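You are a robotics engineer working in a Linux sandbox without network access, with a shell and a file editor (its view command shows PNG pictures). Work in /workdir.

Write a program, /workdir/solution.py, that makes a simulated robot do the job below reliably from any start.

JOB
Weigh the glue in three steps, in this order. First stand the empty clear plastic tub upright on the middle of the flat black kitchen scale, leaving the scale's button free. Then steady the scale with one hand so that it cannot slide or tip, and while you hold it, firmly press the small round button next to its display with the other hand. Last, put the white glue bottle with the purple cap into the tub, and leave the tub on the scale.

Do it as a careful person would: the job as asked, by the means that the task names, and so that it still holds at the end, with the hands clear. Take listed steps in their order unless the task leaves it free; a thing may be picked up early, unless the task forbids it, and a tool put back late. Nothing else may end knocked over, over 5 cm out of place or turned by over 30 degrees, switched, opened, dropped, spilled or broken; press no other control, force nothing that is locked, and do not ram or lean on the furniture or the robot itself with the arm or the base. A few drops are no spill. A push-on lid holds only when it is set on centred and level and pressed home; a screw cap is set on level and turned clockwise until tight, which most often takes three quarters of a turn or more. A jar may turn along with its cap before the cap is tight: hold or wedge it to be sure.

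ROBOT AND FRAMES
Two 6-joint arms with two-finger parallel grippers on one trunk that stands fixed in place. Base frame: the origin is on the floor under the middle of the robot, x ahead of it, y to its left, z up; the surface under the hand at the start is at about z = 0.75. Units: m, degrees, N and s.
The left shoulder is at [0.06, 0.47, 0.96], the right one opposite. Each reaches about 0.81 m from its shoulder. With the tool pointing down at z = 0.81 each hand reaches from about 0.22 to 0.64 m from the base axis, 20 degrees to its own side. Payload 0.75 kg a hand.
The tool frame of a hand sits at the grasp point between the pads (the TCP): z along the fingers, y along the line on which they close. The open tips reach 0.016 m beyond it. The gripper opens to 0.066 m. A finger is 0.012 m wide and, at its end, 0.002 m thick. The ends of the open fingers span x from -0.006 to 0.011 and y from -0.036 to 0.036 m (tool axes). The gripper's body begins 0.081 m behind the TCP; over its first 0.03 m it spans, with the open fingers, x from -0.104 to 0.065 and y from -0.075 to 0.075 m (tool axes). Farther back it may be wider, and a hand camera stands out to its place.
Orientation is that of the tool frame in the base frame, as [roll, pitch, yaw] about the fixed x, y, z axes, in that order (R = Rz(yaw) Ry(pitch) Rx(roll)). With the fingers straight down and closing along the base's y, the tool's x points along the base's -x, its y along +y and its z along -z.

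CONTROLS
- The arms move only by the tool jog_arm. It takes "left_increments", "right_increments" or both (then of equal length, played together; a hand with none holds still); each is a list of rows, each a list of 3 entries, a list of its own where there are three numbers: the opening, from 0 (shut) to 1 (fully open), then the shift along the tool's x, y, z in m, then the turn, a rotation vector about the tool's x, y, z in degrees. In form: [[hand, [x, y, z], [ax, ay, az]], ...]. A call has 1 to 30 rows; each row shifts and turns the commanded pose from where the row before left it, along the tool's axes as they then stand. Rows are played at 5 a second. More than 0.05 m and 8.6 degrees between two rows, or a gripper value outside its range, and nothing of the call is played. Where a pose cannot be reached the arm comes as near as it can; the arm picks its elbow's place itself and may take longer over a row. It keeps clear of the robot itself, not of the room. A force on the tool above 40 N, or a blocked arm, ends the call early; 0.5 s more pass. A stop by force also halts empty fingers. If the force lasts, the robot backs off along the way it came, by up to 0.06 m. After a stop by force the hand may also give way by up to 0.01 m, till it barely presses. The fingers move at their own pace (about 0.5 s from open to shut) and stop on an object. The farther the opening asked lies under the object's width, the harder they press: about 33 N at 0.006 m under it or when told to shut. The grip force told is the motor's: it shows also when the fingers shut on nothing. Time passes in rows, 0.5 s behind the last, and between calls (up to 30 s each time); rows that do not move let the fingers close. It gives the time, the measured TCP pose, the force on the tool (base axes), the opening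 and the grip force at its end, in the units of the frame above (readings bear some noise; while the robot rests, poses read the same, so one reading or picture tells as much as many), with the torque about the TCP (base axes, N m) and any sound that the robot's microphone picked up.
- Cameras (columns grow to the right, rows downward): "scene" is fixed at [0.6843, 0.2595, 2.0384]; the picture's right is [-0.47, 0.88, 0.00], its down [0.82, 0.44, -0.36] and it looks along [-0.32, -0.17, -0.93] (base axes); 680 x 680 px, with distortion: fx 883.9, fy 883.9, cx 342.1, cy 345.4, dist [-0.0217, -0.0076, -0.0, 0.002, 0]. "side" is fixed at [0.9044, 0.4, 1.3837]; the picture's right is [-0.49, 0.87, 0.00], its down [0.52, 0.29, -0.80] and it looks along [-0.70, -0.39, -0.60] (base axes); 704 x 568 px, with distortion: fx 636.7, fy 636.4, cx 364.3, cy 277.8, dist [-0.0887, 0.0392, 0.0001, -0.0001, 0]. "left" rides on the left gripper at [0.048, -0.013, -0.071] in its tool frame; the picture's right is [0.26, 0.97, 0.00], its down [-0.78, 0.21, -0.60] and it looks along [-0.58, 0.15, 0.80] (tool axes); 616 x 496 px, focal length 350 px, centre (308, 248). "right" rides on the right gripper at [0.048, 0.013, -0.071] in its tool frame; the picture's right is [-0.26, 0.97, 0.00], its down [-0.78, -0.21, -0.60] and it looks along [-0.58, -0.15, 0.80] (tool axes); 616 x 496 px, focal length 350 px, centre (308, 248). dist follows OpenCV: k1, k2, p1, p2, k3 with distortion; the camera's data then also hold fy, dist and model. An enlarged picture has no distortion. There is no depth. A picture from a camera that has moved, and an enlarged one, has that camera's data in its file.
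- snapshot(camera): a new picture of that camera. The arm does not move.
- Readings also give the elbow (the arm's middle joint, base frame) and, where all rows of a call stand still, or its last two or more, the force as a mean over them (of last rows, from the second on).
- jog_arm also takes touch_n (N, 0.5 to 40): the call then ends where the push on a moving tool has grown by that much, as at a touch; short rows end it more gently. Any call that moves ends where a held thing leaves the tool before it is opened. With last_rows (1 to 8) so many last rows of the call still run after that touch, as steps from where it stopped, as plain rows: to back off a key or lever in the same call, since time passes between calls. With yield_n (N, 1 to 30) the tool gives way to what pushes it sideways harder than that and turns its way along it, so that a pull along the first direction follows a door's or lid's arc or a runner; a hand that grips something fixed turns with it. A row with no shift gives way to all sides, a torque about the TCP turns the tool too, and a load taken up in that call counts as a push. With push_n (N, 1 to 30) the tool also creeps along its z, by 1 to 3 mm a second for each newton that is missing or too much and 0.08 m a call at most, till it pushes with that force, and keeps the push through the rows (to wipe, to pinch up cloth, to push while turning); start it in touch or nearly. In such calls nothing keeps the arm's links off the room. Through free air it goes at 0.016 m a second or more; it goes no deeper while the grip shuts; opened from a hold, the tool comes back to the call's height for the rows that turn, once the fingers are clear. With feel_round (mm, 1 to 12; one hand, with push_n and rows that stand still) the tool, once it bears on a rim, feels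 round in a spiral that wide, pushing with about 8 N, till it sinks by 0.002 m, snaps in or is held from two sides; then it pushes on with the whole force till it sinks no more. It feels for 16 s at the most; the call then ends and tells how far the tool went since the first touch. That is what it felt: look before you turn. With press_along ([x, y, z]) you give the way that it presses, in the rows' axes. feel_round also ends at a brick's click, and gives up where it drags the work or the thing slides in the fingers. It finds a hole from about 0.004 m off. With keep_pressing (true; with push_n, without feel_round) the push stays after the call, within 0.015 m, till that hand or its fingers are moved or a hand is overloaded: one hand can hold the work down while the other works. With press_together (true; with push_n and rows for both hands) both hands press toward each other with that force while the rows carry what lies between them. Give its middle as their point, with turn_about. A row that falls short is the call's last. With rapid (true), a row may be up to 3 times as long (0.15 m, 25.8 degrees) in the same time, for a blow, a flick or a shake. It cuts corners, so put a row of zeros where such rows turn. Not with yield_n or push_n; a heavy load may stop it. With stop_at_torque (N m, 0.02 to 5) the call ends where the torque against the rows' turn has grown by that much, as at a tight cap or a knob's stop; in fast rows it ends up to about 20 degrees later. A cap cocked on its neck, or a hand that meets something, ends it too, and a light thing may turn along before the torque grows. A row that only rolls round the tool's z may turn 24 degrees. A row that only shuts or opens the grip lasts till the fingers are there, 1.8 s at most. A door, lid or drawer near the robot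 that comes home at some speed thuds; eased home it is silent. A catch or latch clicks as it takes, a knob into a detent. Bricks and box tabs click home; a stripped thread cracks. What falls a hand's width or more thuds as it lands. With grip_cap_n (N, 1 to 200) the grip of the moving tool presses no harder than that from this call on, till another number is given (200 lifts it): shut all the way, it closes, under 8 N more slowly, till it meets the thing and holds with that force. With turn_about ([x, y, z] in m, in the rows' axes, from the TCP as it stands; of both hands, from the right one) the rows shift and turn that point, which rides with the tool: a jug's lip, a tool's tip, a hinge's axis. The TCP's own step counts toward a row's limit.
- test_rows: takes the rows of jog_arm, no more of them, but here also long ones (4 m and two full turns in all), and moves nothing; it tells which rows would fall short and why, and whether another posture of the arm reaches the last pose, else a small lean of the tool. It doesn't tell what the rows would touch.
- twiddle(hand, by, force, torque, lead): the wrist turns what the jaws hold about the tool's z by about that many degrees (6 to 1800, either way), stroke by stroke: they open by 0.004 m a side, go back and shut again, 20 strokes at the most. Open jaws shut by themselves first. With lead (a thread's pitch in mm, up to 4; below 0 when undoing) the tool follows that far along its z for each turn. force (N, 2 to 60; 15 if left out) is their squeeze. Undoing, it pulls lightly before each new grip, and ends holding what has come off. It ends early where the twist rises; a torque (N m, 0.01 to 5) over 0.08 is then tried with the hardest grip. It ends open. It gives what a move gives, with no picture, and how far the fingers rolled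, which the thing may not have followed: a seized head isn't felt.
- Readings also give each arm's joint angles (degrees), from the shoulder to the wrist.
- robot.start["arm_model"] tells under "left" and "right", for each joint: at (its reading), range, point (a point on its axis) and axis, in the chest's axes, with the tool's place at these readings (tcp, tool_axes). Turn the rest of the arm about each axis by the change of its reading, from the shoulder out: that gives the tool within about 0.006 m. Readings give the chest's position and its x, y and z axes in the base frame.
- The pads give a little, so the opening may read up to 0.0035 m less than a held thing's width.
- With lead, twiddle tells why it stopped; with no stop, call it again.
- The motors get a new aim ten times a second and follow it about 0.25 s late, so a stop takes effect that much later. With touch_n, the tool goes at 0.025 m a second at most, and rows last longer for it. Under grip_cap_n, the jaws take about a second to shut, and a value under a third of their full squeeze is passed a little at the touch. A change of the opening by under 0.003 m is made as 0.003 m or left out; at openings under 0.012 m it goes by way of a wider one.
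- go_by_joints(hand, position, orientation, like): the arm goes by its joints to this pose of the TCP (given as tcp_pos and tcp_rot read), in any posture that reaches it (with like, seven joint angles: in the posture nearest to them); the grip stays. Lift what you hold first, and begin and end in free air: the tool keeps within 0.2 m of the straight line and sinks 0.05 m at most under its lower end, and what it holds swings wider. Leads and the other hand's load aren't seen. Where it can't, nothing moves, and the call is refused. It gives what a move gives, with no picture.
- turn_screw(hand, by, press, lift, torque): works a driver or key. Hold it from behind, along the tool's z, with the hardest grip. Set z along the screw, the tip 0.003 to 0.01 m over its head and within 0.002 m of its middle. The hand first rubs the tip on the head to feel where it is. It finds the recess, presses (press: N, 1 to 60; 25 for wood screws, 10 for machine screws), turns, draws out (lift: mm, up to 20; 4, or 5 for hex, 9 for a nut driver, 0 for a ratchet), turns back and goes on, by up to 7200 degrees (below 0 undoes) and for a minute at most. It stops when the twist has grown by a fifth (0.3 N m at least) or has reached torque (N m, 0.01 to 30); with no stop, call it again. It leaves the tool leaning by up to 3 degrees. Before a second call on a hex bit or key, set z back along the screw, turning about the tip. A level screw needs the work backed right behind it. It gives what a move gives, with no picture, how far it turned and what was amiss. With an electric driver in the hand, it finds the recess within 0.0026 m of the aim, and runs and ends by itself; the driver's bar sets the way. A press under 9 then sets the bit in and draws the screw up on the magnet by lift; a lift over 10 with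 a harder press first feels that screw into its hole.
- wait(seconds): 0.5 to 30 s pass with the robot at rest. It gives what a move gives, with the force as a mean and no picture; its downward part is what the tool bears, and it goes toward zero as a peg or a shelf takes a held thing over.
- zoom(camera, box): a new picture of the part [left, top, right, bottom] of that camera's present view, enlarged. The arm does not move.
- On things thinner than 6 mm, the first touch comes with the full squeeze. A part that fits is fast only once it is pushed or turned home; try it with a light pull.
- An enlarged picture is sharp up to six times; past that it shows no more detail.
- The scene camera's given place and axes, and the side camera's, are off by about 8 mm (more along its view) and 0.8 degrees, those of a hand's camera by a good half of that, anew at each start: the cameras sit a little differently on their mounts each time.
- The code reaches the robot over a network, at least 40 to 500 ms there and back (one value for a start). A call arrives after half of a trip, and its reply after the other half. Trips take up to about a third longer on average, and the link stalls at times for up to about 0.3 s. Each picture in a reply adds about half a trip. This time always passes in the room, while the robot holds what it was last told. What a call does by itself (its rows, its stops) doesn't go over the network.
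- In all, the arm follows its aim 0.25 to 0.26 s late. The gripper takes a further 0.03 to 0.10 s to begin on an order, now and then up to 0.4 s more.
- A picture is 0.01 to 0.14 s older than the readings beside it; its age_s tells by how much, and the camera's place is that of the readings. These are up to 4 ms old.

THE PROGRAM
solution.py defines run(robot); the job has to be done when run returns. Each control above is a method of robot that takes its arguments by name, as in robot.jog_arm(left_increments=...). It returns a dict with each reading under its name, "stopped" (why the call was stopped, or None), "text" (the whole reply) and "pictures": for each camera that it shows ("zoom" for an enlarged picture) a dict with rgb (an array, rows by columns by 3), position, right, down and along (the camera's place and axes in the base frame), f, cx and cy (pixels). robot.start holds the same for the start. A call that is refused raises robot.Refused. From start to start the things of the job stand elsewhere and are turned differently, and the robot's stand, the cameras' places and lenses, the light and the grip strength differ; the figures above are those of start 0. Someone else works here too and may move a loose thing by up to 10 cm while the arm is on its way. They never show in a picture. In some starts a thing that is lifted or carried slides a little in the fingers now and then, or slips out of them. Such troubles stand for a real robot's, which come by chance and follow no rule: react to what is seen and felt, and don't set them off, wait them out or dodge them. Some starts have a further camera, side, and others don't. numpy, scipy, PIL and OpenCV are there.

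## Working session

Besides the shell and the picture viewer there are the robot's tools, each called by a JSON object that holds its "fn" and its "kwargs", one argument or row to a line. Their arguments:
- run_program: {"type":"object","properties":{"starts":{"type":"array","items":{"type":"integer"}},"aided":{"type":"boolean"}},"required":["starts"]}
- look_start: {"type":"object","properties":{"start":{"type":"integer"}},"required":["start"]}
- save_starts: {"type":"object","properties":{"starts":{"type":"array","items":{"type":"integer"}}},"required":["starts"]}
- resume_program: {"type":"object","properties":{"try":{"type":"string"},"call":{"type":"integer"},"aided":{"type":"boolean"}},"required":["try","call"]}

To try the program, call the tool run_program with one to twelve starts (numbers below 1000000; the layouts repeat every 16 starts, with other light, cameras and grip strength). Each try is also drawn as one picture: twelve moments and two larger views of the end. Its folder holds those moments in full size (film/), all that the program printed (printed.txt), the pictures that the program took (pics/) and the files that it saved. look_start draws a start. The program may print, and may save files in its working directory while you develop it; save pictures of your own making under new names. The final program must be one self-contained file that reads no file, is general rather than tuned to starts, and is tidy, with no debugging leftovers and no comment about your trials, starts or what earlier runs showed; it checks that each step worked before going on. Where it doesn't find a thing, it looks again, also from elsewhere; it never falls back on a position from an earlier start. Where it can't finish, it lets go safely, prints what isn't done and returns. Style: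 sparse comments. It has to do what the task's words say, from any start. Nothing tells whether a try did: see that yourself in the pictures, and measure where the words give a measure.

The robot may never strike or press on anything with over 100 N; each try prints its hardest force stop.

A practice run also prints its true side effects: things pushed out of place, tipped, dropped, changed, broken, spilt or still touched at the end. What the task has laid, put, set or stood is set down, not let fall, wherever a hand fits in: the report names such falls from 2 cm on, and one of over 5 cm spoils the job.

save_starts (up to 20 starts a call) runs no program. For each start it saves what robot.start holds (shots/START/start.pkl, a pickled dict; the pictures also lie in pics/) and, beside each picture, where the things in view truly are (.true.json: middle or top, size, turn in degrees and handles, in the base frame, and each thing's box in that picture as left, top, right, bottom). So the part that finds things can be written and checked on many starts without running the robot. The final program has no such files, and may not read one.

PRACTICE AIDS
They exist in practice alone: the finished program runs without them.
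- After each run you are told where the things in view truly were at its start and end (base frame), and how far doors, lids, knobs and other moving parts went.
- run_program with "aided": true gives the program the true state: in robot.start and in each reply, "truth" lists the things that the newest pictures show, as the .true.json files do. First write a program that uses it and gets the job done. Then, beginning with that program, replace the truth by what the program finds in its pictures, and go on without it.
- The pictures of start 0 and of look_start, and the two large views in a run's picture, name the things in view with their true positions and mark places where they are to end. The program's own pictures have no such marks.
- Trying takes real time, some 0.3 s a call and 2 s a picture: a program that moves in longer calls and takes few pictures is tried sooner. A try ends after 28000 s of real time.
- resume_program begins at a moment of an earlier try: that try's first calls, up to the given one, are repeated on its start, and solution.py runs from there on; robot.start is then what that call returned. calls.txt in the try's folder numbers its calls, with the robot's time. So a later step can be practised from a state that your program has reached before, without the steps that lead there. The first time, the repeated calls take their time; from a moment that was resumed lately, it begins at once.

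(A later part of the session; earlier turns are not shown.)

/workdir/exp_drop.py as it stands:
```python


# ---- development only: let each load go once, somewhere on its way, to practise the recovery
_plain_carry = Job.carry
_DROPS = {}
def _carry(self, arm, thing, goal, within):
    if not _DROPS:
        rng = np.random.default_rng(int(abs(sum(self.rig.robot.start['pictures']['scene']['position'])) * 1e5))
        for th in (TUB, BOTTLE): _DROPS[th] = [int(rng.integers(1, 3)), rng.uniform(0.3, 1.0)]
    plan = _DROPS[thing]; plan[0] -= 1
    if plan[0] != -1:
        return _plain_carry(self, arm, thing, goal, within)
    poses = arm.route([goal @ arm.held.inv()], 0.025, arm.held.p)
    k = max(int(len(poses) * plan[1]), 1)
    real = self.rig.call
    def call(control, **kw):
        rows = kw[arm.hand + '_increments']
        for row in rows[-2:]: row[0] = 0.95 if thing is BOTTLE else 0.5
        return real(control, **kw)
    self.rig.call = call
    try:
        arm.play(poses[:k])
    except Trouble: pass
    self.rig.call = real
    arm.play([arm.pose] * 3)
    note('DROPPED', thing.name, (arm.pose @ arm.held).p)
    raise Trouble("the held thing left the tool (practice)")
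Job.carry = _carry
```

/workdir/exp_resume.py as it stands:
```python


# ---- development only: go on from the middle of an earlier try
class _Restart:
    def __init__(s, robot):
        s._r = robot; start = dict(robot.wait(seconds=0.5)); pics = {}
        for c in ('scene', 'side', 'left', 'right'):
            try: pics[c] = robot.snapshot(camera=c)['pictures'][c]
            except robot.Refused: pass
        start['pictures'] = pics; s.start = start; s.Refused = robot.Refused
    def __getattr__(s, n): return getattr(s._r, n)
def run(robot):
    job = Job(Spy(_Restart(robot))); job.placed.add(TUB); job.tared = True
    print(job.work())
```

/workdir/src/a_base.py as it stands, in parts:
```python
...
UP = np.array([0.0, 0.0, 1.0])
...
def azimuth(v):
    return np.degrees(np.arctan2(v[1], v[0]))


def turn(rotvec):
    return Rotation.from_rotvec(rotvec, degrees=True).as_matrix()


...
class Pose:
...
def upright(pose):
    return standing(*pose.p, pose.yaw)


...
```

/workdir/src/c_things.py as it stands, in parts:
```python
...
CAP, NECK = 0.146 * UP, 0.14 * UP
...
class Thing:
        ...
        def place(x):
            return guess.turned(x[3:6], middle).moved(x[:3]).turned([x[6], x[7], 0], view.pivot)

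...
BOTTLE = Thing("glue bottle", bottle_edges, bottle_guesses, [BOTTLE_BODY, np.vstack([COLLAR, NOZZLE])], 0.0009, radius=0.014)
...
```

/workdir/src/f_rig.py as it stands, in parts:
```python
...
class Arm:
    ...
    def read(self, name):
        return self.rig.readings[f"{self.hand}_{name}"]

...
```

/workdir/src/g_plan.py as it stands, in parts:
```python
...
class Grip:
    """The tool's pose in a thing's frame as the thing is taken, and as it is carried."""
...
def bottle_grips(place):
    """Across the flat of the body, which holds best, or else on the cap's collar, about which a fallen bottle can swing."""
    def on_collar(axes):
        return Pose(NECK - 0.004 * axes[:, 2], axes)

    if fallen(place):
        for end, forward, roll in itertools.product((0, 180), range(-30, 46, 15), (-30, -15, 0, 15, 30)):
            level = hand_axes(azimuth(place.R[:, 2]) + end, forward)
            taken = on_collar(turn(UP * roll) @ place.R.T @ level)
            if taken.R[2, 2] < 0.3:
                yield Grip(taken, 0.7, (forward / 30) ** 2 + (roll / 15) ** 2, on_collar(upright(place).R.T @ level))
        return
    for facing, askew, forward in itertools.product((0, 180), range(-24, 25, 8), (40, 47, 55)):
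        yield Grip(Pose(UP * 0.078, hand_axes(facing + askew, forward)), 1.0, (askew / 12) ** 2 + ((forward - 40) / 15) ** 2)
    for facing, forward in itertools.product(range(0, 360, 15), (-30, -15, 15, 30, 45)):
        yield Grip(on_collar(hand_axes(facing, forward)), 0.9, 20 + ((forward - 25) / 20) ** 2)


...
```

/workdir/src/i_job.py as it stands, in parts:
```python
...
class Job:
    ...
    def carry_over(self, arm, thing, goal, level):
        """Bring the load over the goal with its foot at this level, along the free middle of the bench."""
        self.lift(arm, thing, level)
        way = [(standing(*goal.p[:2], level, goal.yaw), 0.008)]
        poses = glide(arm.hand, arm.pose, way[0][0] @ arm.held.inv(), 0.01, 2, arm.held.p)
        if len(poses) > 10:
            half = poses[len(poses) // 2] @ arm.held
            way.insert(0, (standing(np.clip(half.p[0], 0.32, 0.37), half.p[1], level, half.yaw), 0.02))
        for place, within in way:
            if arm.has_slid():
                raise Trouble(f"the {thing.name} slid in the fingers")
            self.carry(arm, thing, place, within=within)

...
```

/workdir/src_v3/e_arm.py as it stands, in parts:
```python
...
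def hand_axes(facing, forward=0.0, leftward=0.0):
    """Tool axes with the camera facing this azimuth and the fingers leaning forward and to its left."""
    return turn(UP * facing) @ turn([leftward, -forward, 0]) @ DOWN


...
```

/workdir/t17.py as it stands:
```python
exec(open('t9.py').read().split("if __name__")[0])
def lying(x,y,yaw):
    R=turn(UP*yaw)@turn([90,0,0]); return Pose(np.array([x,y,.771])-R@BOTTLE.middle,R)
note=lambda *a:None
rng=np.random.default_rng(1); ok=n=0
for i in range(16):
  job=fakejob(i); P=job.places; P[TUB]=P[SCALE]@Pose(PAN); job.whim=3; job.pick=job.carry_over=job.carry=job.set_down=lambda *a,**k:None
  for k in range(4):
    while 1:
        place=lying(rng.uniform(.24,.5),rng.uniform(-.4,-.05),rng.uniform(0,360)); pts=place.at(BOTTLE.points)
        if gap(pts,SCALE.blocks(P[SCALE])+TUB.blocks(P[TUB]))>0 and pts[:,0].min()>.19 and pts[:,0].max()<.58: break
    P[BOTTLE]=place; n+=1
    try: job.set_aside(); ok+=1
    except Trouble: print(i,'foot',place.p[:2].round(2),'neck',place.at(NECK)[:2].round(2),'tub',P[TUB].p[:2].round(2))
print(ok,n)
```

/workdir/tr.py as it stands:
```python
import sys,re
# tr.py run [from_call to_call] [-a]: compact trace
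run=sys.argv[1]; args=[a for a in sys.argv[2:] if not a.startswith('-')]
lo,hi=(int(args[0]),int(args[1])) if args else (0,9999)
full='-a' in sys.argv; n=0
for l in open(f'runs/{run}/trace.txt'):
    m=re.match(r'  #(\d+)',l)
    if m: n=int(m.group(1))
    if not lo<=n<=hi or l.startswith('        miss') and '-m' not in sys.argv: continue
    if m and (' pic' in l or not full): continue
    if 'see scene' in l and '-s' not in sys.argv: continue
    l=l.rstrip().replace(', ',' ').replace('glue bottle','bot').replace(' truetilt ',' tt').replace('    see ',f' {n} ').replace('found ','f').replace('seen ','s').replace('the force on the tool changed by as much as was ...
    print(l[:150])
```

{"fn": "resume_program", "kwargs": {
  "try": "018_start22",
  "call": 192,
  "aided": true
}}

```text
start 22: the program ran to its end; ended at 462 s after 102 calls; force stops 0; side effects: none; picture: runs/021_start22/film.png
truly, at the start (base frame, m): scrap tub middle [0.378, 0.343, 0.785], turned 110.0 degrees; kitchen scale pan top [0.412, 0.017, 0.768], turned -89.0 degrees; kitchen scale middle [0.394, 0.016, 0.759], turned -89.0 degrees; kitchen scale tare button middle [0.309, -0.041, 0.769], slid to -0.0 (shut 0.0, open 0.002); glue bottle middle [0.468, -0.146, 0.837], turned 28.0 degrees; foam offcut middle [0.629, 0.301, 0.819], turned 96.0 degrees; foam offcut middle [0.654, 0.279, 0.81], turned 144.0 degrees; foam offcut middle [0.642, 0.367, 0.786], turned 65.0 degrees; foam offcut middle [0.628, 0.183, 0.789], turned 3.0 degrees; foam offcut middle [0.672, 0.179, 0.823], turned 94.0 degrees; foam flower middle [0.756, -0.017, 0.791], turned 90.0 degrees; foam flower middle [0.759, -0.095, 0.791], turned 90.0 degrees; foam bar middle [0.681, 0.378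, 0.795], turned 29.0 degrees; foam tulip middle [0.771, -0.045, 0.807], turned 90.0 degrees; foam scrap middle [0.689, 0.357, 0.793], turned 102.0 degrees; foam offcut middle [0.681, 0.172, 0.806], turned 67.0 degrees
truly, at the end (base frame, m): scrap tub middle [0.416, 0.018, 0.803], turned 91.0 degrees; kitchen scale pan top [0.412, 0.016, 0.768], turned -89.0 degrees; kitchen scale middle [0.394, 0.016, 0.759], turned -89.0 degrees; kitchen scale tare button middle [0.31, -0.041, 0.769], slid to -0.0 (shut 0.0, open 0.002); glue bottle middle [0.417, 0.021, 0.859], turned -179.0 degrees; pencil middle [0.45, -0.79, 0.754], turned 96.0 degrees; pen pot middle [0.32, -0.91, 0.799], turned 90.0 degrees
truly, parts that move: kitchen scale tare button slides from 0 (shut) to 2 (open) mm: -0 at the start, -0 to -0 on the way, -0 at the end; wooden box lid turns from 0 (shut) to 100 (open) degrees: -0 at the start, -0 to -0 on the way, -0 at the end
[]
```

```bash
cd /workdir && python tr.py 021_start22 40 80 -a | cut -c1-150; cat sl2.py; python sl2.py 021_start22 right b 48 68
```

```text
  #40  r2 grip_cap_n=200 t 365.5 [.2989 -.6005 1.072] F[-7.0 5.4 -5.6] o0.0467
  #41  r13 t 369.1 [.2898 -.1405 .8602] F[-6.4 -11.2 3.2] o0.0467
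 42 right bot [.368 -.117 .769] yaw -98 lean 90.9 f0.86 s0.90 err [1 -2 -2] yaw 1 tt90
  #43  r3 t 370.8 [.3041 -.1219 .808] F[-6.2 -10.3 4.5] o0.0467
 44 right bot [.367 -.117 .77] yaw -98 lean 90.7 f0.87 s0.96 err [0 -2 -1] yaw 1 tt90
  #45  r4 t 372.8 [.319 -.1101 .7718] F[-17.5 -22.5 22.8] o0.0478
 46 right bot [.367 -.117 .771] yaw -98 lean 90.4 f0.83 s0.98 err [0 -2 0] yaw 1 tt90
  #47  r1 t 374.2 [.3225 -.1047 .7732] F[4.8 10.5 -3.2] o0.0467
  #48  r2 t 375.3 [.3183 -.1113 .7721] F[10.2 13.7 -3.6] o0.0461
  #49  r8 grip_cap_n=6 t 378.9 [.3163 -.1133 .7711] F[3.2 4.6 .5] o0.029
  #50  r20 t 383.7 [.4499 -.1381 .8986] F[-16.1 -16.7 -4.0] o0.0287
  #51  r2 grip_cap_n=200 t 384.8 [.4506 -.1385 .8983] F[-15.0 -13.7 -4.0] o0.0284
  #52  r2 t 385.9 [.4459 -.139 .9124] F[16.8 17.8 -4.3] o0.0284
  #53  r1 t 386.8 [.4463 -.1411 .9194] F[16.3 16.6 -3.7] o0.0284
  #54  r8 t 389.2 [.3714 -.1532 .9214] F[13.9 13.6 -4.0] o0.0284
  #55  r8 t 391.5 [.4474 -.1638 .9199] F[-17.4 -10.8 -4.5] o0.0281
  #56  r1 t 392.4 [.4495 -.1627 .914] F[-16.2 -12.3 -4.4] o0.0284
  #57  r10 push_n=3 t 395.1 [.4503 -.1621 .8942] F[1.0 -1.4 3.7] o0.0284
  #58  r10 push_n=3 t 397.8 [.4512 -.1602 .8905] F[4.7 2.4 9.8] o0.0281
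  #59  r2 grip_cap_n=200 t 399.9 [.4512 -.1597 .8907] F[-2.5 -.8 .0] o0.0661
  #60  r3 t 401.2 [.4514 -.1774 .9451] F[-2.1 -.9 -9.4] o0.0661
  #61  r14 t 405.0 [.2965 -.6053 1.0779] F[-10.2 5.1 -9.8] o0.0661
tub on scale [-.0011 .0202 .018] 179.6812
bottle in tub [-.1787 -.0305 -.0178] .2852
plan 4.0923 right [.0 .0 .078] [10.0 39.7 .0] [1.3 40.0 -.0]
  #66  l17 t 412.3 [.4208 .2557 1.1011] F[-16.6 4.8 -9.8] o0.0661
  #67  r12 t 415.6 [.3964 -.1772 .8969] F[-7.0 -10.7 2.4] o0.0661
 68 right bot [.447 -.158 .836] yaw 12 lean 1.7 f0.75 s0.81 err [-3 1 -1] yaw 2 tt0
  #69  r3 t 417.9 [.4252 -.1646 .8526] F[-9.8 -9.8 4.5] o0.0661
  #70  r1 t 418.8 [.4255 -.1641 .8536] F[8.1 11.6 -8.3] o0.0661
  #71  r1 t 419.7 [.4259 -.1646 .8624] F[8.1 10.4 -7.5] o0.0661
 72 right bot [.446 -.158 .836] yaw 11 lean 1.4 f0.76 s0.83 err [-4 1 -1] yaw 1 tt0
  #73  r4 t 421.8 [.4506 -.1627 .8284] F[-9.9 -8.6 5.2] o0.0661
 74 right bot [.448 -.158 .838] yaw 11 lean .7 f0.73 s0.54 err [-2 1 1] yaw 1 tt0
  #75  r1 t 423.5 [.4546 -.1567 .8284] F[-8.6 -10.3 4.7] o0.0661
  #76  r2 grip_cap_n=200 t 424.9 [.4552 -.1554 .8288] F[-6.9 -7.1 4.6] o0.0409
  #77  r5 t 426.6 [.4527 -.156 .9427] F[.4 -1.6 -13.0] o0.0409
  #78  r6 t 428.5 [.3752 -.061 .9483] F[-6.8 -17.2 -3.4] o0.0409
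  #79  r4 t 430.1 [.4222 .018 .9489] F[-12.6 -25.8 -5.3] o0.0409
 80 left tub [.419 .018 .802] yaw 91 lean .6 f0.98 s0.83 err [4 0 -1] yaw 0 tt0
 80 left bot [.419 .021 .957] yaw 1 lean 1.7 f0.83 s0.69 err [2 2 -1] yaw 0 tt1
tub on scale [-.0028 .0206 .0161] 179.5641
over seat [.0033 -.0014 .1] 1.6706
import pickle,numpy as np,sys
exec(open('slides.py').read().split('for run in')[0])
run,h,name,a,b=sys.argv[1],sys.argv[2],{'b':'glue bottle','t':'scrap tub'}[sys.argv[3]],int(sys.argv[4]),int(sys.argv[5])
for n,(c,kw,r) in enumerate(stream('runs/'+run+'/replies.pkl')):
    if a<=n<=b and r.get(h+'_tcp_pos'):
        p=np.array(r[h+'_tcp_pos'])
        for t in r.get('truth') or []:
            if t['name']==name: print(n,r['clock'],p,'d',np.round((np.array(t['centre'])-p)*1000),'tilt',t['tilt'],'yaw',t['yaw'],'foot',t['foot_top_z'][0],'o',r[h+'_opening'],r[h+'_tcp_rot'])
48 375.3 [ 0.3183 -0.1113  0.7721] d [49. -4. -1.] tilt 90 yaw 81.0 foot 0.748 o 0.0461 [162.9, 14.4, 167.6]
49 378.9 [ 0.3163 -0.1133  0.7711] d [51. -3. -0.] tilt 90 yaw 82.0 foot 0.748 o 0.029 [163.2, 14.5, 167.3]
50 383.7 [ 0.4499 -0.1381  0.8986] d [  0.   0. -55.] tilt 5 yaw 98.0 foot 0.755 o 0.0287 [-176.9, 14.0, 171.4]
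51 384.8 [ 0.4506 -0.1385  0.8983] d [  0.   1. -54.] tilt 5 yaw 98.0 foot 0.754 o 0.0284 [-176.6, 14.0, 171.4]
52 385.9 [ 0.4459 -0.139   0.9124] d [  1.   1. -54.] tilt 4 yaw 98.0 foot 0.769 o 0.0284 [-177.3, 15.0, 171.7]
53 386.8 [ 0.4463 -0.1411  0.9194] d [  3.   1. -54.] tilt 4 yaw 98.0 foot 0.777 o 0.0284 [-177.8, 15.5, 171.1]
54 389.2 [ 0.3714 -0.1532  0.9214] d [  3.   5. -52.] tilt 3 yaw 145.0 foot 0.78 o 0.0284 [-178.1, 13.8, -141.1]
55 391.5 [ 0.4474 -0.1638  0.9199] d [  1.   8. -52.] tilt 3 yaw -170.0 foot 0.779 o 0.0281 [179.3, 13.2, -97.0]
56 392.4 [ 0.4495 -0.1627  0.914 ] d [ -1.   8. -52.] tilt 3 yaw -170.0 foot 0.773 o 0.0284 [179.0, 12.7, -97.0]
57 395.1 [ 0.4503 -0.1621  0.8942] d [ -0.   7. -52.] tilt 3 yaw -170.0 foot 0.753 o 0.0284 [178.8, 12.5, -97.2]
58 397.8 [ 0.4512 -0.1602  0.8905] d [ -0.   7. -52.] tilt 4 yaw -170.0 foot 0.749 o 0.0281 [179.0, 13.1, -97.2]
59 399.9 [ 0.4512 -0.1597  0.8907] d [ -1.   2. -53.] tilt 0 yaw -170.0 foot 0.75 o 0.0661 [178.9, 13.3, -97.3]
60 401.2 [ 0.4514 -0.1774  0.9451] d [  -1.   18. -108.] tilt 0 yaw -170.0 foot 0.75 o 0.0661 [179.5, 13.1, -97.3]
61 405.0 [ 0.2965 -0.6053  1.0779] d [ 154.  446. -241.] tilt 0 yaw -170.0 foot 0.75 o 0.0661 [-179.9, -2.2, 158.8]
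66 412.3 [ 0.2964 -0.6074  1.0789] d [ 154.  448. -242.] tilt 0 yaw -170.0 foot 0.75 o 0.0661 [-179.9, -2.2, 158.4]
67 415.6 [ 0.3964 -0.1772  0.8969] d [ 54.  18. -60.] tilt 0 yaw -170.0 foot 0.75 o 0.0661 [-176.1, 39.5, -169.8]
```

```bash
cd /workdir && python - <<'EOF'
def sub(f,a,b):
    s=open(f).read(); assert s.count(a)==1,(f,a,s.count(a)); open(f,'w').write(s.replace(a,b))
J='src/i_job.py'; G='src/g_plan.py'
sub(G,'''    def on_collar(axes):
        return Pose(NECK - 0.004 * axes[:, 2], axes)
''','''    def on_collar(axes, short):
        return Pose(NECK - short * axes[:, 2], axes)
''')
sub(G,'''(-30, -15, 0, 15, 30)):
            level = hand_axes(azimuth(place.R[:, 2]) + end, forward)
            taken = on_collar(turn(UP * roll) @ place.R.T @ level)
            if taken.R[2, 2] < 0.3:
                yield Grip(taken, 0.7, (forward / 30) ** 2 + (roll / 15) ** 2, on_collar(upright(place).R.T @ level))
''','''range(-20, 21, 10)):
            level, short = hand_axes(azimuth(place.R[:, 2]) + end, forward), 0.005 + 0.00015 * abs(roll)
            taken = on_collar(turn(UP * roll) @ place.R.T @ level, short)
            if taken.R[2, 2] < 0.3:
                yield Grip(taken, 0.7, (forward / 30) ** 2 + (roll / 10) ** 2, on_collar(upright(place).R.T @ level, short))
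''')
sub(G,'on_collar(hand_axes(facing, forward))','on_collar(hand_axes(facing, forward), 0.002)')
sub(J,'''        if len(poses) > 10:
            half = poses[len(poses) // 2] @ arm.held
''','''        half = poses[len(poses) // 2] @ arm.held
        if np.linalg.norm((half.p - goal.p)[:2]) > 0.05:
''')
s=open('exp_drop.py').read()
s=s.replace("_DROPS[th] = [int(rng.integers(1, 3)), rng.uniform(0.3, 1.0)]","_DROPS[th] = [2, rng.uniform(0.15, 0.9)] if th is BOTTLE or rng.random() < 0.5 else [999, 0]")
open('exp_drop.py','w').write(s)
EOF
python t17.py; ./build.sh exp_drop.py
```

```text
5 foot [ 0.29 -0.09] neck [ 0.22 -0.21] tub [0.42 0.  ]
13 foot [ 0.57 -0.16] neck [ 0.44 -0.1 ] tub [0.34 0.04]
62 64
built
```

{"fn": "run_program", "kwargs": {
  "starts": [23,24,25,27,28,29,30,31],
  "aided": true
}}

```text
start 23: the program ran to its end; ended at 267 s after 182 calls; force stops 0; side effects: none; picture: runs/022_start23/film.png
truly, at the start (base frame, m): scrap tub middle [0.384, 0.287, 0.785], turned -2.0 degrees; kitchen scale pan top [0.408, 0.068, 0.768], turned -103.0 degrees; kitchen scale middle [0.39, 0.072, 0.759], turned -103.0 degrees; kitchen scale tare button middle [0.294, 0.038, 0.769], slid to -0.0 (shut 0.0, open 0.002); glue bottle middle [0.351, -0.273, 0.837], turned 123.0 degrees; foam flower middle [0.809, -0.096, 0.791], turned 90.0 degrees; foam flower middle [0.806, -0.017, 0.791], turned 90.0 degrees; foam offcut middle [0.678, 0.183, 0.789], turned 2.0 degrees; foam tulip middle [0.821, -0.045, 0.807], turned 90.0 degrees
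truly, at the end (base frame, m): scrap tub middle [0.412, 0.064, 0.803], turned -103.0 degrees; kitchen scale pan top [0.408, 0.068, 0.768], turned -103.0 degrees; kitchen scale middle [0.39, 0.072, 0.759], turned -103.0 degrees; kitchen scale tare button middle [0.294, 0.037, 0.769], slid to -0.0 (shut 0.0, open 0.002); glue bottle middle [0.413, 0.07, 0.859], turned -146.0 degrees; pencil middle [0.5, -0.79, 0.754], turned 96.0 degrees; pen pot middle [0.37, -0.91, 0.799], turned 90.0 degrees
truly, parts that move: kitchen scale tare button slides from 0 (shut) to 2 (open) mm: -0 at the start, -0 to 2 on the way, -0 at the end; wooden box lid turns from 0 (shut) to 100 (open) degrees: -0 at the start, -0 to -0 on the way, -0 at the end
Looking again, as the held thing left the tool (practice).
Looking again, as the right arm was stopped in row 5 (right hand): the held thing left the tool; the commanded pose is now the measured one.
Looking again, as the held thing left the tool (practice).
Done.

start 24: the program ran to its end; ended at 254 s after 153 calls; force stops 0; side effects: none; picture: runs/022_start24/film.png
truly, at the start (base frame, m): scrap tub middle [0.418, 0.25, 0.785], turned -28.0 degrees; kitchen scale pan top [0.448, -0.06, 0.768], turned -112.0 degrees; kitchen scale middle [0.431, -0.053, 0.759], turned -112.0 degrees; kitchen scale tare button middle [0.331, -0.071, 0.769], slid to -0.0 (shut 0.0, open 0.002); glue bottle middle [0.42, -0.311, 0.837], turned 93.0 degrees
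truly, at the end (base frame, m): scrap tub middle [0.444, -0.075, 0.803], turned 66.0 degrees; kitchen scale pan top [0.448, -0.06, 0.768], turned -112.0 degrees; kitchen scale middle [0.431, -0.053, 0.759], turned -112.0 degrees; kitchen scale tare button middle [0.331, -0.071, 0.769], slid to -0.0 (shut 0.0, open 0.002); glue bottle middle [0.441, -0.075, 0.859], turned -23.0 degrees; pot of red poster paint middle [0.35, 0.71, 0.771], turned 90.0 degrees; pencil middle [0.5, -0.84, 0.754], turned 96.0 degrees
truly, parts that move: kitchen scale tare button slides from 0 (shut) to 2 (open) mm: -0 at the start, -0 to 2 on the way, -0 at the end; wooden box lid turns from 0 (shut) to 100 (open) degrees: -0 at the start, -0 to -0 on the way, -0 at the end
Looking again, as the held thing left the tool (practice).
Done.

start 25: the program ran to its end; ended at 450 s after 249 calls; force stops 0; side effects: glue bottle was dropped, not set down; glue bottle was let fall 7 cm into its place; picture: runs/022_start25/film.png
truly, at the start (base frame, m): scrap tub middle [0.324, 0.277, 0.785], turned -3.0 degrees; kitchen scale pan top [0.363, -0.043, 0.768], turned -111.0 degrees; kitchen scale middle [0.346, -0.037, 0.759], turned -111.0 degrees; kitchen scale tare button middle [0.246, -0.058, 0.769], slid to -0.0 (shut 0.0, open 0.002); glue bottle middle [0.42, -0.223, 0.837], turned 169.0 degrees; foam flower middle [0.759, -0.146, 0.791], turned 90.0 degrees; foam flower middle [0.756, -0.067, 0.791], turned 90.0 degrees; foam tulip middle [0.771, -0.095, 0.807], turned 90.0 degrees; foam offcut middle [0.628, 0.133, 0.789], turned 2.0 degrees; foam offcut middle [0.672, 0.128, 0.823], turned 94.0 degrees; foam flower middle [0.761, -0.224, 0.791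], turned 90.0 degrees; foam offcut middle [0.681, 0.122, 0.806], turned 67.0 degrees; foam offcut middle [0.629, 0.251, 0.819], turned 96.0 degrees; foam flower middle [0.785, -0.016, 0.791], turned 90.0 degrees
truly, at the end (base frame, m): scrap tub middle [0.367, -0.044, 0.803], turned -110.0 degrees; kitchen scale pan top [0.363, -0.044, 0.768], turned -111.0 degrees; kitchen scale middle [0.347, -0.038, 0.759], turned -111.0 degrees; kitchen scale tare button middle [0.247, -0.059, 0.769], slid to -0.0 (shut 0.0, open 0.002); glue bottle middle [0.371, -0.049, 0.859], turned 147.0 degrees; pencil middle [0.45, -0.84, 0.754], turned 96.0 degrees; wooden box lid middle [0.65, -0.526, 0.819], turned to -0.0 degrees (shut 0.0, open 100.0)
truly, parts that move: kitchen scale tare button slides from 0 (shut) to 2 (open) mm: -0 at the start, -0 to 2 on the way, -0 at the end; wooden box lid turns from 0 (shut) to 100 (open) degrees: -0 at the start, -0 to -0 on the way, -0 at the end
Looking again, as the tub is not where it was.
Looking again, as the held thing left the tool (practice).
Done.

start 27: the program ran to its end; ended at 253 s after 146 calls; force stops 0; side effects: none; picture: runs/022_start27/film.png
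truly, at the start (base frame, m): scrap tub middle [0.362, 0.358, 0.785], turned -122.0 degrees; kitchen scale pan top [0.37, 0.071, 0.768], turned -101.0 degrees; kitchen scale middle [0.352, 0.074, 0.759], turned -101.0 degrees; kitchen scale tare button middle [0.257, 0.036, 0.769], slid to -0.0 (shut 0.0, open 0.002); glue bottle middle [0.387, -0.247, 0.837], turned 165.0 degrees; foam offcut middle [0.629, 0.251, 0.819], turned 96.0 degrees; foam offcut middle [0.628, 0.133, 0.789], turned 3.0 degrees; foam flower middle [0.756, -0.067, 0.791], turned 90.0 degrees; foam flower middle [0.759, -0.145, 0.791], turned 90.0 degrees; foam offcut middle [0.642, 0.317, 0.786], turned 65.0 degrees; foam tulip middle [0.771, -0.095, 0.807], turned 90.0 degrees; foam offcut middle [0.672, 0.129, 0.823], turned 94.0 degrees; foam offcut middle [0.654, 0.229, 0.81], turned 144.0 degrees; foam offcut middle [0.681, 0.122, 0.806], turned 67.0 degrees; foam bar middle [0.681, 0.328, 0.795], turned 29.0 degrees; foam scrap middle [0.689, 0.307, 0.793], turned 102.0 degrees
truly, at the end (base frame, m): scrap tub middle [0.372, 0.067, 0.803], turned 79.0 degrees; kitchen scale pan top [0.37, 0.071, 0.768], turned -101.0 degrees; kitchen scale middle [0.352, 0.074, 0.759], turned -101.0 degrees; kitchen scale tare button middle [0.257, 0.036, 0.769], slid to -0.0 (shut 0.0, open 0.002); glue bottle middle [0.373, 0.063, 0.859], turned -159.0 degrees; pot of red poster paint middle [0.3, 0.71, 0.771], turned 90.0 degrees; pot of green poster paint middle [0.3, 0.8, 0.771], turned 90.0 degrees; unpainted foam flower head middle [0.469, 0.711, 0.759], turned 104.0 degrees; flat paint brush middle [0.375, 0.79, 0.755], turned 92.0 degrees; unpainted foam flower head middle [0.469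, 0.81, 0.759], turned 74.0 degrees; tumbler middle [0.31, 0.91, 0.796], turned 90.0 degrees; pencil middle [0.45, -0.84, 0.754], turned 96.0 degrees; wooden box lid middle [0.65, -0.526, 0.819], turned to -0.0 degrees (shut 0.0, open 100.0); foam stem middle [0.546, 0.791, 0.755], turned 90.0 degrees
truly, parts that move: kitchen scale tare button slides from 0 (shut) to 2 (open) mm: -0 at the start, -0 to 2 on the way, -0 at the end; wooden box lid turns from 0 (shut) to 100 (open) degrees: -0 at the start, -0 to -0 on the way, -0 at the end
Looking again, as the held thing left the tool (practice).
Done.

start 28: the program ran to its end; ended at 378 s after 232 calls; force stops 0; side effects: none; picture: runs/022_start28/film.png
truly, at the start (base frame, m): scrap tub middle [0.376, 0.281, 0.785], turned -79.0 degrees; kitchen scale pan top [0.358, 0.013, 0.768], turned -113.0 degrees; kitchen scale middle [0.341, 0.02, 0.759], turned -113.0 degrees; kitchen scale tare button middle [0.24, 0.003, 0.769], slid to -0.0 (shut 0.0, open 0.002); glue bottle middle [0.467, -0.214, 0.837], turned -143.0 degrees; foam offcut middle [0.629, 0.251, 0.819], turned 96.0 degrees; foam flower middle [0.759, -0.146, 0.791], turned 90.0 degrees; foam flower middle [0.756, -0.067, 0.791], turned 90.0 degrees; foam offcut middle [0.628, 0.133, 0.789], turned 2.0 degrees; foam tulip middle [0.771, -0.095, 0.807], turned 90.0 degrees; foam flower middle [0.761, -0.224, 0.791], turned 90.0 degrees; foam offcut middle [0.672, 0.128, 0.823], turned 94.0 degrees; foam offcut middle [0.654, 0.228, 0.81], turned 144.0 degrees
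truly, at the end (base frame, m): scrap tub middle [0.358, 0.011, 0.803], turned -114.0 degrees; kitchen scale pan top [0.358, 0.013, 0.768], turned -113.0 degrees; kitchen scale middle [0.341, 0.02, 0.759], turned -113.0 degrees; kitchen scale tare button middle [0.24, 0.003, 0.769], slid to -0.0 (shut 0.0, open 0.002); glue bottle middle [0.36, 0.012, 0.859], turned -9.0 degrees; pot of red poster paint middle [0.3, 0.71, 0.771], turned 90.0 degrees; pot of green poster paint middle [0.3, 0.8, 0.771], turned 90.0 degrees; unpainted foam flower head middle [0.47, 0.711, 0.759], turned 104.0 degrees; flat paint brush middle [0.375, 0.79, 0.755], turned 92.0 degrees; unpainted foam flower head middle [0.469, 0.81, 0.759], turned 74.0 degrees; pencil middle [0.45, -0.84, 0.754], turned 96.0 degrees; tumbler middle [0.31, 0.91, 0.796], turned 90.0 degrees; wooden box lid middle [0.65, -0.526, 0.819], turned to -0.0 degrees (shut 0.0, open 100.0); foam stem middle [0.547, 0.79, 0.755], turned 90.0 degrees
truly, parts that move: kitchen scale tare button slides from 0 (shut) to 2 (open) mm: -0 at the start, -0 to 2 on the way, -0 at the end; wooden box lid turns from 0 (shut) to 100 (open) degrees: -0 at the start, -0 to -0 on the way, -0 at the end
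Looking again, as the tub is not where it was.
Looking again, as the held thing left the tool (practice).
While withdrawing: the right arm was stopped in row 10 (right hand): the held thing left the tool; the commanded pose is now the measured one.
Looking again, as the right arm was stopped in row 20 (right hand): the held thing left the tool; the commanded pose is now the measured one.
While withdrawing: the load slipped out.
Looking again, as the glue bottle slid in the fingers.
Done.

start 29: the program ran to its end; ended at 294 s after 203 calls; force stops 0; side effects: none; picture: runs/022_start29/film.png
truly, at the start (base frame, m): scrap tub middle [0.35, 0.314, 0.785], turned -64.0 degrees; kitchen scale pan top [0.342, 0.036, 0.768], turned -97.0 degrees; kitchen scale middle [0.324, 0.038, 0.759], turned -97.0 degrees; kitchen scale tare button middle [0.232, -0.007, 0.769], slid to -0.0 (shut 0.0, open 0.002); glue bottle middle [0.407, -0.141, 0.837], turned -157.0 degrees; foam offcut middle [0.629, 0.301, 0.819], turned 96.0 degrees; foam offcut middle [0.654, 0.279, 0.81], turned 144.0 degrees; foam offcut middle [0.642, 0.367, 0.786], turned 65.0 degrees; foam bar middle [0.681, 0.378, 0.795], turned 29.0 degrees; foam offcut middle [0.628, 0.183, 0.789], turned 3.0 degrees; foam scrap middle [0.689, 0.357, 0.793], turned 102.0 degrees; foam offcut middle [0.672, 0.179, 0.823], turned 94.0 degrees; foam offcut middle [0.728, 0.307, 0.828], turned 121.0 degrees
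truly, at the end (base frame, m): scrap tub middle [0.343, -0.017, 0.803], turned -117.0 degrees; kitchen scale pan top [0.342, 0.036, 0.768], turned -97.0 degrees; kitchen scale middle [0.324, 0.038, 0.759], turned -97.0 degrees; kitchen scale tare button middle [0.232, -0.007, 0.769], slid to -0.0 (shut 0.0, open 0.002); glue bottle middle [0.298, -0.156, 0.837], turned -106.0 degrees; pencil middle [0.45, -0.79, 0.754], turned 96.0 degrees; pen pot middle [0.32, -0.91, 0.799], turned 90.0 degrees; wooden box lid middle [0.65, -0.476, 0.819], turned to -0.0 degrees (shut 0.0, open 100.0)
truly, parts that move: kitchen scale tare button slides from 0 (shut) to 2 (open) mm: -0 at the start, -0 to 2 on the way, -0 at the end; wooden box lid turns from 0 (shut) to 100 (open) degrees: -0 at the start, -0 to -0 on the way, -0 at the end
Looking again, as the held thing left the tool (practice).
Looking again, as the held thing left the tool (practice).
Looking again, as the glue bottle is out of reach.
Looking again, as the glue bottle is out of reach.
Looking again, as the glue bottle is out of reach.
Looking again, as the glue bottle is out of reach.
Looking again, as the left arm did not get through.
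Looking again, as the left arm did not get through.
Not done: the tub is not on the middle of the scale; the button has not been pressed; the glue bottle has not been stood in the tub.

start 30: the program ran to its end; ended at 253 s after 159 calls; force stops 0; side effects: glue bottle was dropped, not set down; glue bottle was let fall 8 cm into its place; picture: runs/022_start30/film.png
truly, at the start (base frame, m): scrap tub middle [0.374, 0.397, 0.785], turned 100.0 degrees; kitchen scale pan top [0.379, 0.064, 0.768], turned -96.0 degrees; kitchen scale middle [0.361, 0.066, 0.759], turned -96.0 degrees; kitchen scale tare button middle [0.27, 0.021, 0.769], slid to -0.0 (shut 0.0, open 0.002); glue bottle middle [0.404, -0.09, 0.837], turned 19.0 degrees
truly, at the end (base frame, m): scrap tub middle [0.381, 0.065, 0.803], turned 84.0 degrees; kitchen scale pan top [0.379, 0.064, 0.768], turned -96.0 degrees; kitchen scale middle [0.361, 0.066, 0.759], turned -96.0 degrees; kitchen scale tare button middle [0.27, 0.02, 0.769], slid to -0.0 (shut 0.0, open 0.002); glue bottle middle [0.383, 0.061, 0.859], turned 98.0 degrees; pencil middle [0.45, -0.79, 0.754], turned 96.0 degrees; pen pot middle [0.32, -0.91, 0.799], turned 90.0 degrees
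truly, parts that move: kitchen scale tare button slides from 0 (shut) to 2 (open) mm: -0 at the start, -0 to 2 on the way, -0 at the end; wooden box lid turns from 0 (shut) to 100 (open) degrees: -0 at the start, -0 to -0 on the way, -0 at the end
Looking again, as the tub is not where it was.
Looking again, as the held thing left the tool (practice).
Done.

start 31: the program ran to its end; ended at 263 s after 165 calls; force stops 0; side effects: none; picture: runs/022_start31/film.png
truly, at the start (base frame, m): scrap tub middle [0.38, 0.292, 0.785], turned -176.0 degrees; kitchen scale pan top [0.449, 0.035, 0.77], turned -109.0 degrees; kitchen scale middle [0.432, 0.041, 0.761], turned -109.0 degrees; kitchen scale tare button middle [0.333, 0.017, 0.771], slid to -0.0 (shut 0.0, open 0.002); glue bottle middle [0.288, -0.348, 0.837], turned 41.0 degrees; foam offcut middle [0.628, 0.083, 0.789], turned 2.0 degrees; foam flower middle [0.756, -0.117, 0.791], turned 90.0 degrees; foam offcut middle [0.672, 0.078, 0.823], turned 94.0 degrees; foam offcut middle [0.629, 0.201, 0.819], turned 96.0 degrees; foam flower middle [0.759, -0.196, 0.791], turned 90.0 degrees; foam tulip middle [0.771, -0.145, 0.807], turned 90.0 degrees; foam offcut middle [0.681, 0.072, 0.806], turned 67.0 degrees; foam flower middle [0.785, -0.066, 0.791], turned 90.0 degrees; foam offcut middle [0.654, 0.178, 0.81], turned 144.0 degrees
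truly, at the end (base frame, m): scrap tub middle [0.452, 0.035, 0.805], turned 70.0 degrees; kitchen scale pan top [0.449, 0.035, 0.77], turned -109.0 degrees; kitchen scale middle [0.432, 0.041, 0.761], turned -109.0 degrees; kitchen scale tare button middle [0.333, 0.017, 0.771], slid to -0.0 (shut 0.0, open 0.002); glue bottle middle [0.45, 0.038, 0.861], turned -179.0 degrees; pot of red poster paint middle [0.3, 0.66, 0.771], turned 90.0 degrees; pot of green poster paint middle [0.3, 0.75, 0.771], turned 90.0 degrees; flat paint brush middle [0.375, 0.74, 0.755], turned 92.0 degrees; unpainted foam flower head middle [0.47, 0.661, 0.759], turned 104.0 degrees; tumbler middle [0.31, 0.86, 0.796], turned 90.0 degrees; unpainted foam flower head middle [0.469, 0.76, 0.759], turned 74.0 degrees; foam stem middle [0.547, 0.74, 0.755], turned 90.0 degrees; wooden box lid middle [0.65, -0.576, 0.819], turned to -0.0 degrees (shut 0.0, open 100.0)
truly, parts that move: kitchen scale tare button slides from 0 (shut) to 2 (open) mm: -0 at the start, -0 to 2 on the way, -0 at the end; wooden box lid turns from 0 (shut) to 100 (open) degrees: -0 at the start, -0 to -0 on the way, -0 at the end
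Looking again, as the held thing left the tool (practice).
Done.
```

```bash
cd /workdir; for s in 25 30; do echo == $s; grep -nE "DROPPED|TROUBLE|^plan|^press|over seat|set down|^tub on|^bottle in" runs/022_start$s/trace.txt | cut -c1-130 | sed -n '/DROPPED glue/,$p'; done
```

```text
== 25
258:DROPPED glue bottle [0.3706, -0.1099, 0.8809]
259:TROUBLE the held thing left the tool (practice)
276:tub on scale [0.0377, 0.0304, 0.018] 174.9414
277:plan 37.3495 right [-0.0036, 0.0072, 0.1399] [80.2, 15.3, 19.6] [-19.3, 15.0, 0.0]
329:tub on scale [0.0541, 0.0292, 0.018] 174.9496
330:plan 0.1607 right [0.0, 0.06, 0.056] [64.1, 10.0, -7.0] [69.2, 9.9, -7.0]
360:over seat [-0.002, 0.0032, 0.0578] 2.6906
366:over seat [-0.0003, 0.0002, 0.0258] 0.433
375:set down, height -0.0011
391:tub on scale [-0.0004, 0.0199, 0.018] -179.748
392:press plan 4.7297
464:tub on scale [-0.0005, 0.02, 0.018] -179.7228
465:bottle in tub [-0.2089, -0.0423, -0.018] 0.0024
466:plan 3.6534 right [0.0, 0.0, 0.078] [64.8, 40.0, 0.0] [-19.3, 40.0, 0.0]
496:tub on scale [0.0013, 0.0175, 0.0165] -179.4693
497:over seat [0.0053, 0.0029, 0.0988] 1.1651
509:tub on scale [0.0018, 0.0165, 0.0157] -179.4469
510:over seat [0.0023, -0.0057, 0.0224] 3.774
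519:set down, height 0.0015
533:tub on scale [-0.0005, 0.0199, 0.018] -179.6988
534:bottle in tub [-0.0029, -0.0081, 0.003] 0.0007
== 30
261:DROPPED glue bottle [0.3851, 0.0647, 0.8798]
262:TROUBLE the held thing left the tool (practice)
276:tub on scale [-0.0014, 0.019, 0.018] 179.7162
277:bottle in tub [-0.0285, -0.0009, 0.003] 0.003
278:plan 20.4574 left [0.0005, 0.0009, 0.1417] [-38.1, 30.0, -0.0] [-21.0, 30.0, -0.0]
310:tub on scale [0.003, 0.0184, 0.0164] 179.6183
311:over seat [0.0018, -0.0007, 0.0999] 2.2985
319:tub on scale [0.0022, 0.0188, 0.0169] 179.6356
320:over seat [0.0026, -0.0004, 0.022] 1.0173
329:set down, height 0.0003
343:tub on scale [-0.0014, 0.019, 0.018] 179.74
344:bottle in tub [-0.0032, -0.0019, 0.003] 0.0007
```

```bash
cd /workdir && for s in 29 28; do echo == $s; python tr.py 022_start$s -s | sed -n '/DROPPED bot/,$p' | grep -v "scene scale" | head -52 | cut -c1-130; done
```

```text
== 29
DROPPED bot [.3576 -.0044 .8736]
TROUBLE the held thing left the tool (practice)
 130 scene bot [.389 .035 .807] yaw 153 lean 78.5 f0.91 s1.00 err [2 -1 -3] yaw -0 tt78
 131 scene tub [.382 .032 .806] yaw 85 lean .0 f0.95 s1.00 err [2 1 3] yaw -1 tt0
tub on scale [.0005 .0559 .018] -178.0017
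TROUBLE the bot is out of reach
 134 scene bot [.389 .035 .807] yaw 153 lean 78.4 f0.91 s1.00 err [2 -1 -3] yaw -0 tt78
 135 scene tub [.382 .032 .806] yaw 85 lean .0 f0.95 s1.00 err [2 1 3] yaw -1 tt0
tub on scale [.0005 .0559 .018] -178.0042
TROUBLE the bot is out of reach
 138 scene bot [.389 .035 .807] yaw 153 lean 78.5 f0.91 s1.00 err [2 -1 -3] yaw -0 tt78
 139 scene tub [.382 .032 .806] yaw 85 lean .0 f0.95 s1.00 err [2 1 3] yaw -1 tt0
tub on scale [.0004 .0559 .018] -177.9516
TROUBLE the bot is out of reach
 142 scene bot [.389 .035 .807] yaw 153 lean 78.5 f0.90 s1.00 err [2 -1 -3] yaw -0 tt78
 143 scene tub [.382 .032 .806] yaw 85 lean .0 f0.95 s1.00 err [2 1 3] yaw -1 tt0
tub on scale [.0005 .0559 .018] -178.0013
TROUBLE the bot is out of reach
 146 scene bot [.389 .035 .807] yaw 153 lean 78.4 f0.91 s1.00 err [2 -1 -3] yaw -0 tt78
 147 scene tub [.382 .032 .806] yaw 85 lean .0 f0.95 s1.00 err [2 1 3] yaw -1 tt0
tub on scale [.0004 .0559 .018] -177.9579
plan 83.265 left [-.001 .0034 .1454] [-109.9 44.4 -10.9] [-54.3 45.0 .0]
 152 left bot [.388 .035 .809] yaw 154 lean 76.2 f0.57 s1.00 err [1 -1 -1] yaw 1 tt78
 154 left bot [.388 .035 .81] yaw 153 lean 76.8 f0.66 s0.97 err [1 -1 0] yaw -0 tt78
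TROUBLE the left arm did not get through
 160 scene bot [.378 .033 .807] yaw 153 lean 78.4 f0.90 s1.00 err [3 -1 -3] yaw -0 tt78
 161 scene tub [.37 .03 .806] yaw 85 lean .0 f0.96 s1.00 err [2 1 3] yaw -1 tt0
tub on scale [.0037 .045 .018] -177.954
plan 82.6336 left [-.001 .0034 .1454] [-109.9 44.4 -10.9] [-83.4 45.0 .0]
 165 left bot [.376 .032 .809] yaw 153 lean 77.5 f0.63 s1.00 err [1 -2 -1] yaw 0 tt78
 167 left bot [.374 .029 .81] yaw 152 lean 77.4 f0.63 s0.96 err [1 0 0] yaw 0 tt78
TROUBLE the left arm did not get through
 174 scene bot [.35 .004 .807] yaw 137 lean 78.7 f0.91 s1.00 err [1 0 -3] yaw -1 tt78
 175 scene tub [.342 .003 .807] yaw 70 lean .0 f0.86 s1.00 err [2 2 4] yaw -0 tt0
tub on scale [.034 .0206 .018] 166.4786
plan 73.0642 right [-.0017 .0063 .1396] [49.0 15.0 9.9] [-5.0 15.0 .0]
 180 right bot [.349 .004 .811] yaw 138 lean 78.6 f0.89 s0.52 err [0 0 1] yaw -0 tt78
 184 right bot [.348 .004 .81] yaw 138 lean 78.1 f0.89 s0.50 err [-1 0 0] yaw -0 tt78
 186 right bot [.355 .007 .81] yaw 136 lean 78.3 f0.87 s0.48 err [0 1 0] yaw 1 tt78
 201 scene bot [.298 -.156 .838] yaw 74 lean .1 f0.86 s1.00 err [0 0 1] yaw 0 tt0
 202 scene tub [.344 -.016 .806] yaw 62 lean .0 f0.90 s0.93 err [1 1 3] yaw -1 tt0
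tub on scale [.0525 .0248 .018] 158.9734
== 28
DROPPED bot [.3715 -.0826 .8731]
TROUBLE the held thing left the tool (practice)
      | heard: thud
 126 scene bot [.451 -.324 .769] yaw 32 lean 91.5 f0.87 s1.00 err [1 0 -2] yaw -1 tt90
 127 scene tub [.361 .013 .796] yaw 65 lean .0 f0.95 s1.00 err [3 2 -7] yaw -1 tt0
tub on scale [.0004 .0172 .018] 178.8624
bottle in tub [-.2204 -.1486 .0056] 91.4565
plan .4297 right [-.0002 .005 .1399] [-57.8 -.0 -.0] [-42.5 -.0 .0]
 131 right bot [.453 -.323 .772] yaw 32 lean 89.0 f0.87 s0.49 err [3 1 1] yaw -1 tt90
 133 right bot [.452 -.323 .773] yaw 32 lean 89.1 f0.91 s0.51 err [2 1 2] yaw -1 tt90
 135 right bot [.452 -.322 .774] yaw 32 lean 89.4 f0.91 s0.47 err [2 2 3] yaw -1 tt90
TROUBLE the right arm was stopped in row 20 (right hand): the held thing left the tool; the commanded pose is now the measured one
 152 scene bot [.356 -.184 .765] yaw -148 lean 90.3 f0.85 s1.00 err [2 1 -6] yaw 0 tt90
 153 scene tub [.361 .013 .796] yaw 65 lean .0 f0.95 s1.00 err [3 2 -7] yaw -1 tt0
tub on scale [.0003 .0173 .018] 178.9017
bottle in tub [-.2274 -.1504 .004] 90.2641
plan 26.0416 right [.0005 .0062 .1383] [123.5 14.8 -10.1] [-28.2 15.0 -.0]
 157 right bot [.357 -.186 .773] yaw -148 lean 90.7 f0.94 s0.53 err [3 -1 2] yaw -0 tt90
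 161 right bot [.357 -.187 .773] yaw -148 lean 90.7 f0.97 s0.49 err [3 -2 2] yaw -0 tt90
 163 right bot [.357 -.187 .774] yaw -148 lean 91.2 f0.91 s0.47 err [3 -2 3] yaw -0 tt90
 176 scene bot [.391 -.257 .819] yaw 71 lean .0 f0.76 s1.00 err [-1 -3 -18] yaw 0 tt0
 177 scene tub [.361 .013 .796] yaw 65 lean .0 f0.95 s1.00 err [3 2 -7] yaw -1 tt0
tub on scale [.0005 .0172 .018] 178.8456
bottle in tub [-.227 -.1391 -.018] .003
plan 4.0426 right [.0 .0 .078] [79.4 40.0 -.0] [-16.7 40.0 -.0]
 181 right bot [.393 -.254 .838] yaw 70 lean .8 f0.86 s0.86 err [1 0 1] yaw -1 tt0
 183 right bot [.392 -.255 .839] yaw 70 lean 1.1 f0.78 s0.83 err [0 -1 2] yaw -1 tt0
 185 right bot [.39 -.255 .835] yaw 80 lean 1.0 f0.69 s0.50 err [-2 -1 -2] yaw 9 tt0
TROUBLE the bot slid in the fingers
 202 scene bot [.387 -.256 .831] yaw 85 lean .9 f0.90 s1.00 err [1 0 -6] yaw 0 tt0
 203 scene tub [.361 .013 .796] yaw 65 lean .0 f0.95 s1.00 err [3 2 -7] yaw -1 tt0
tub on scale [.0005 .0172 .018] 178.8242
bottle in tub [-.2326 -.1355 -.0175] .9105
plan 4.3525 right [.0 .0 .078] [85.1 39.1 -.2] [-9.7 40.0 -.0]
 207 right bot [.387 -.256 .838] yaw 84 lean .9 f0.85 s0.87 err [1 0 1] yaw -1 tt0
 209 right bot [.387 -.257 .839] yaw 85 lean 1.1 f0.79 s0.83 err [1 -1 2] yaw -0 tt0
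 211 right bot [.386 -.256 .838] yaw 89 lean 1.1 f0.75 s0.47 err [0 0 1] yaw 4 tt0
 216 left tub [.364 .011 .802] yaw 66 lean .4 f0.93 s0.63 err [6 0 -1] yaw -0 tt0
 216 left bot [.362 .011 .95] yaw -14 lean .3 f0.94 s0.57 err [5 -4 -2] yaw 1 tt0
tub on scale [.0032 .0183 .0182] 179.2805
over seat [-.001 .0038 .0938] .3261
 221 left tub [.364 .011 .803] yaw 66 lean .5 f0.92 s0.56 err [6 0 0] yaw -0 tt0
 221 left bot [.363 .0 .874] yaw -2 lean 2.9 f0.83 s0.51 err [6 -11 -8] yaw 7 tt0
tub on scale [.0031 .0175 .0182] 179.2396
over seat [.0013 -.0112 .0194] 2.8912
set down height -.0021
 230 scene bot [.361 .014 .846] yaw -10 lean .0 f0.77 s1.00 err [1 2 -13] yaw -1 tt0
 231 scene tub [.361 .013 .796] yaw 65 lean .0 f0.96 s1.00 err [3 2 -7] yaw -1 tt0
tub on scale [.0004 .0173 .018] 178.8386
bottle in tub [.0016 -.0007 .003] .0004
```

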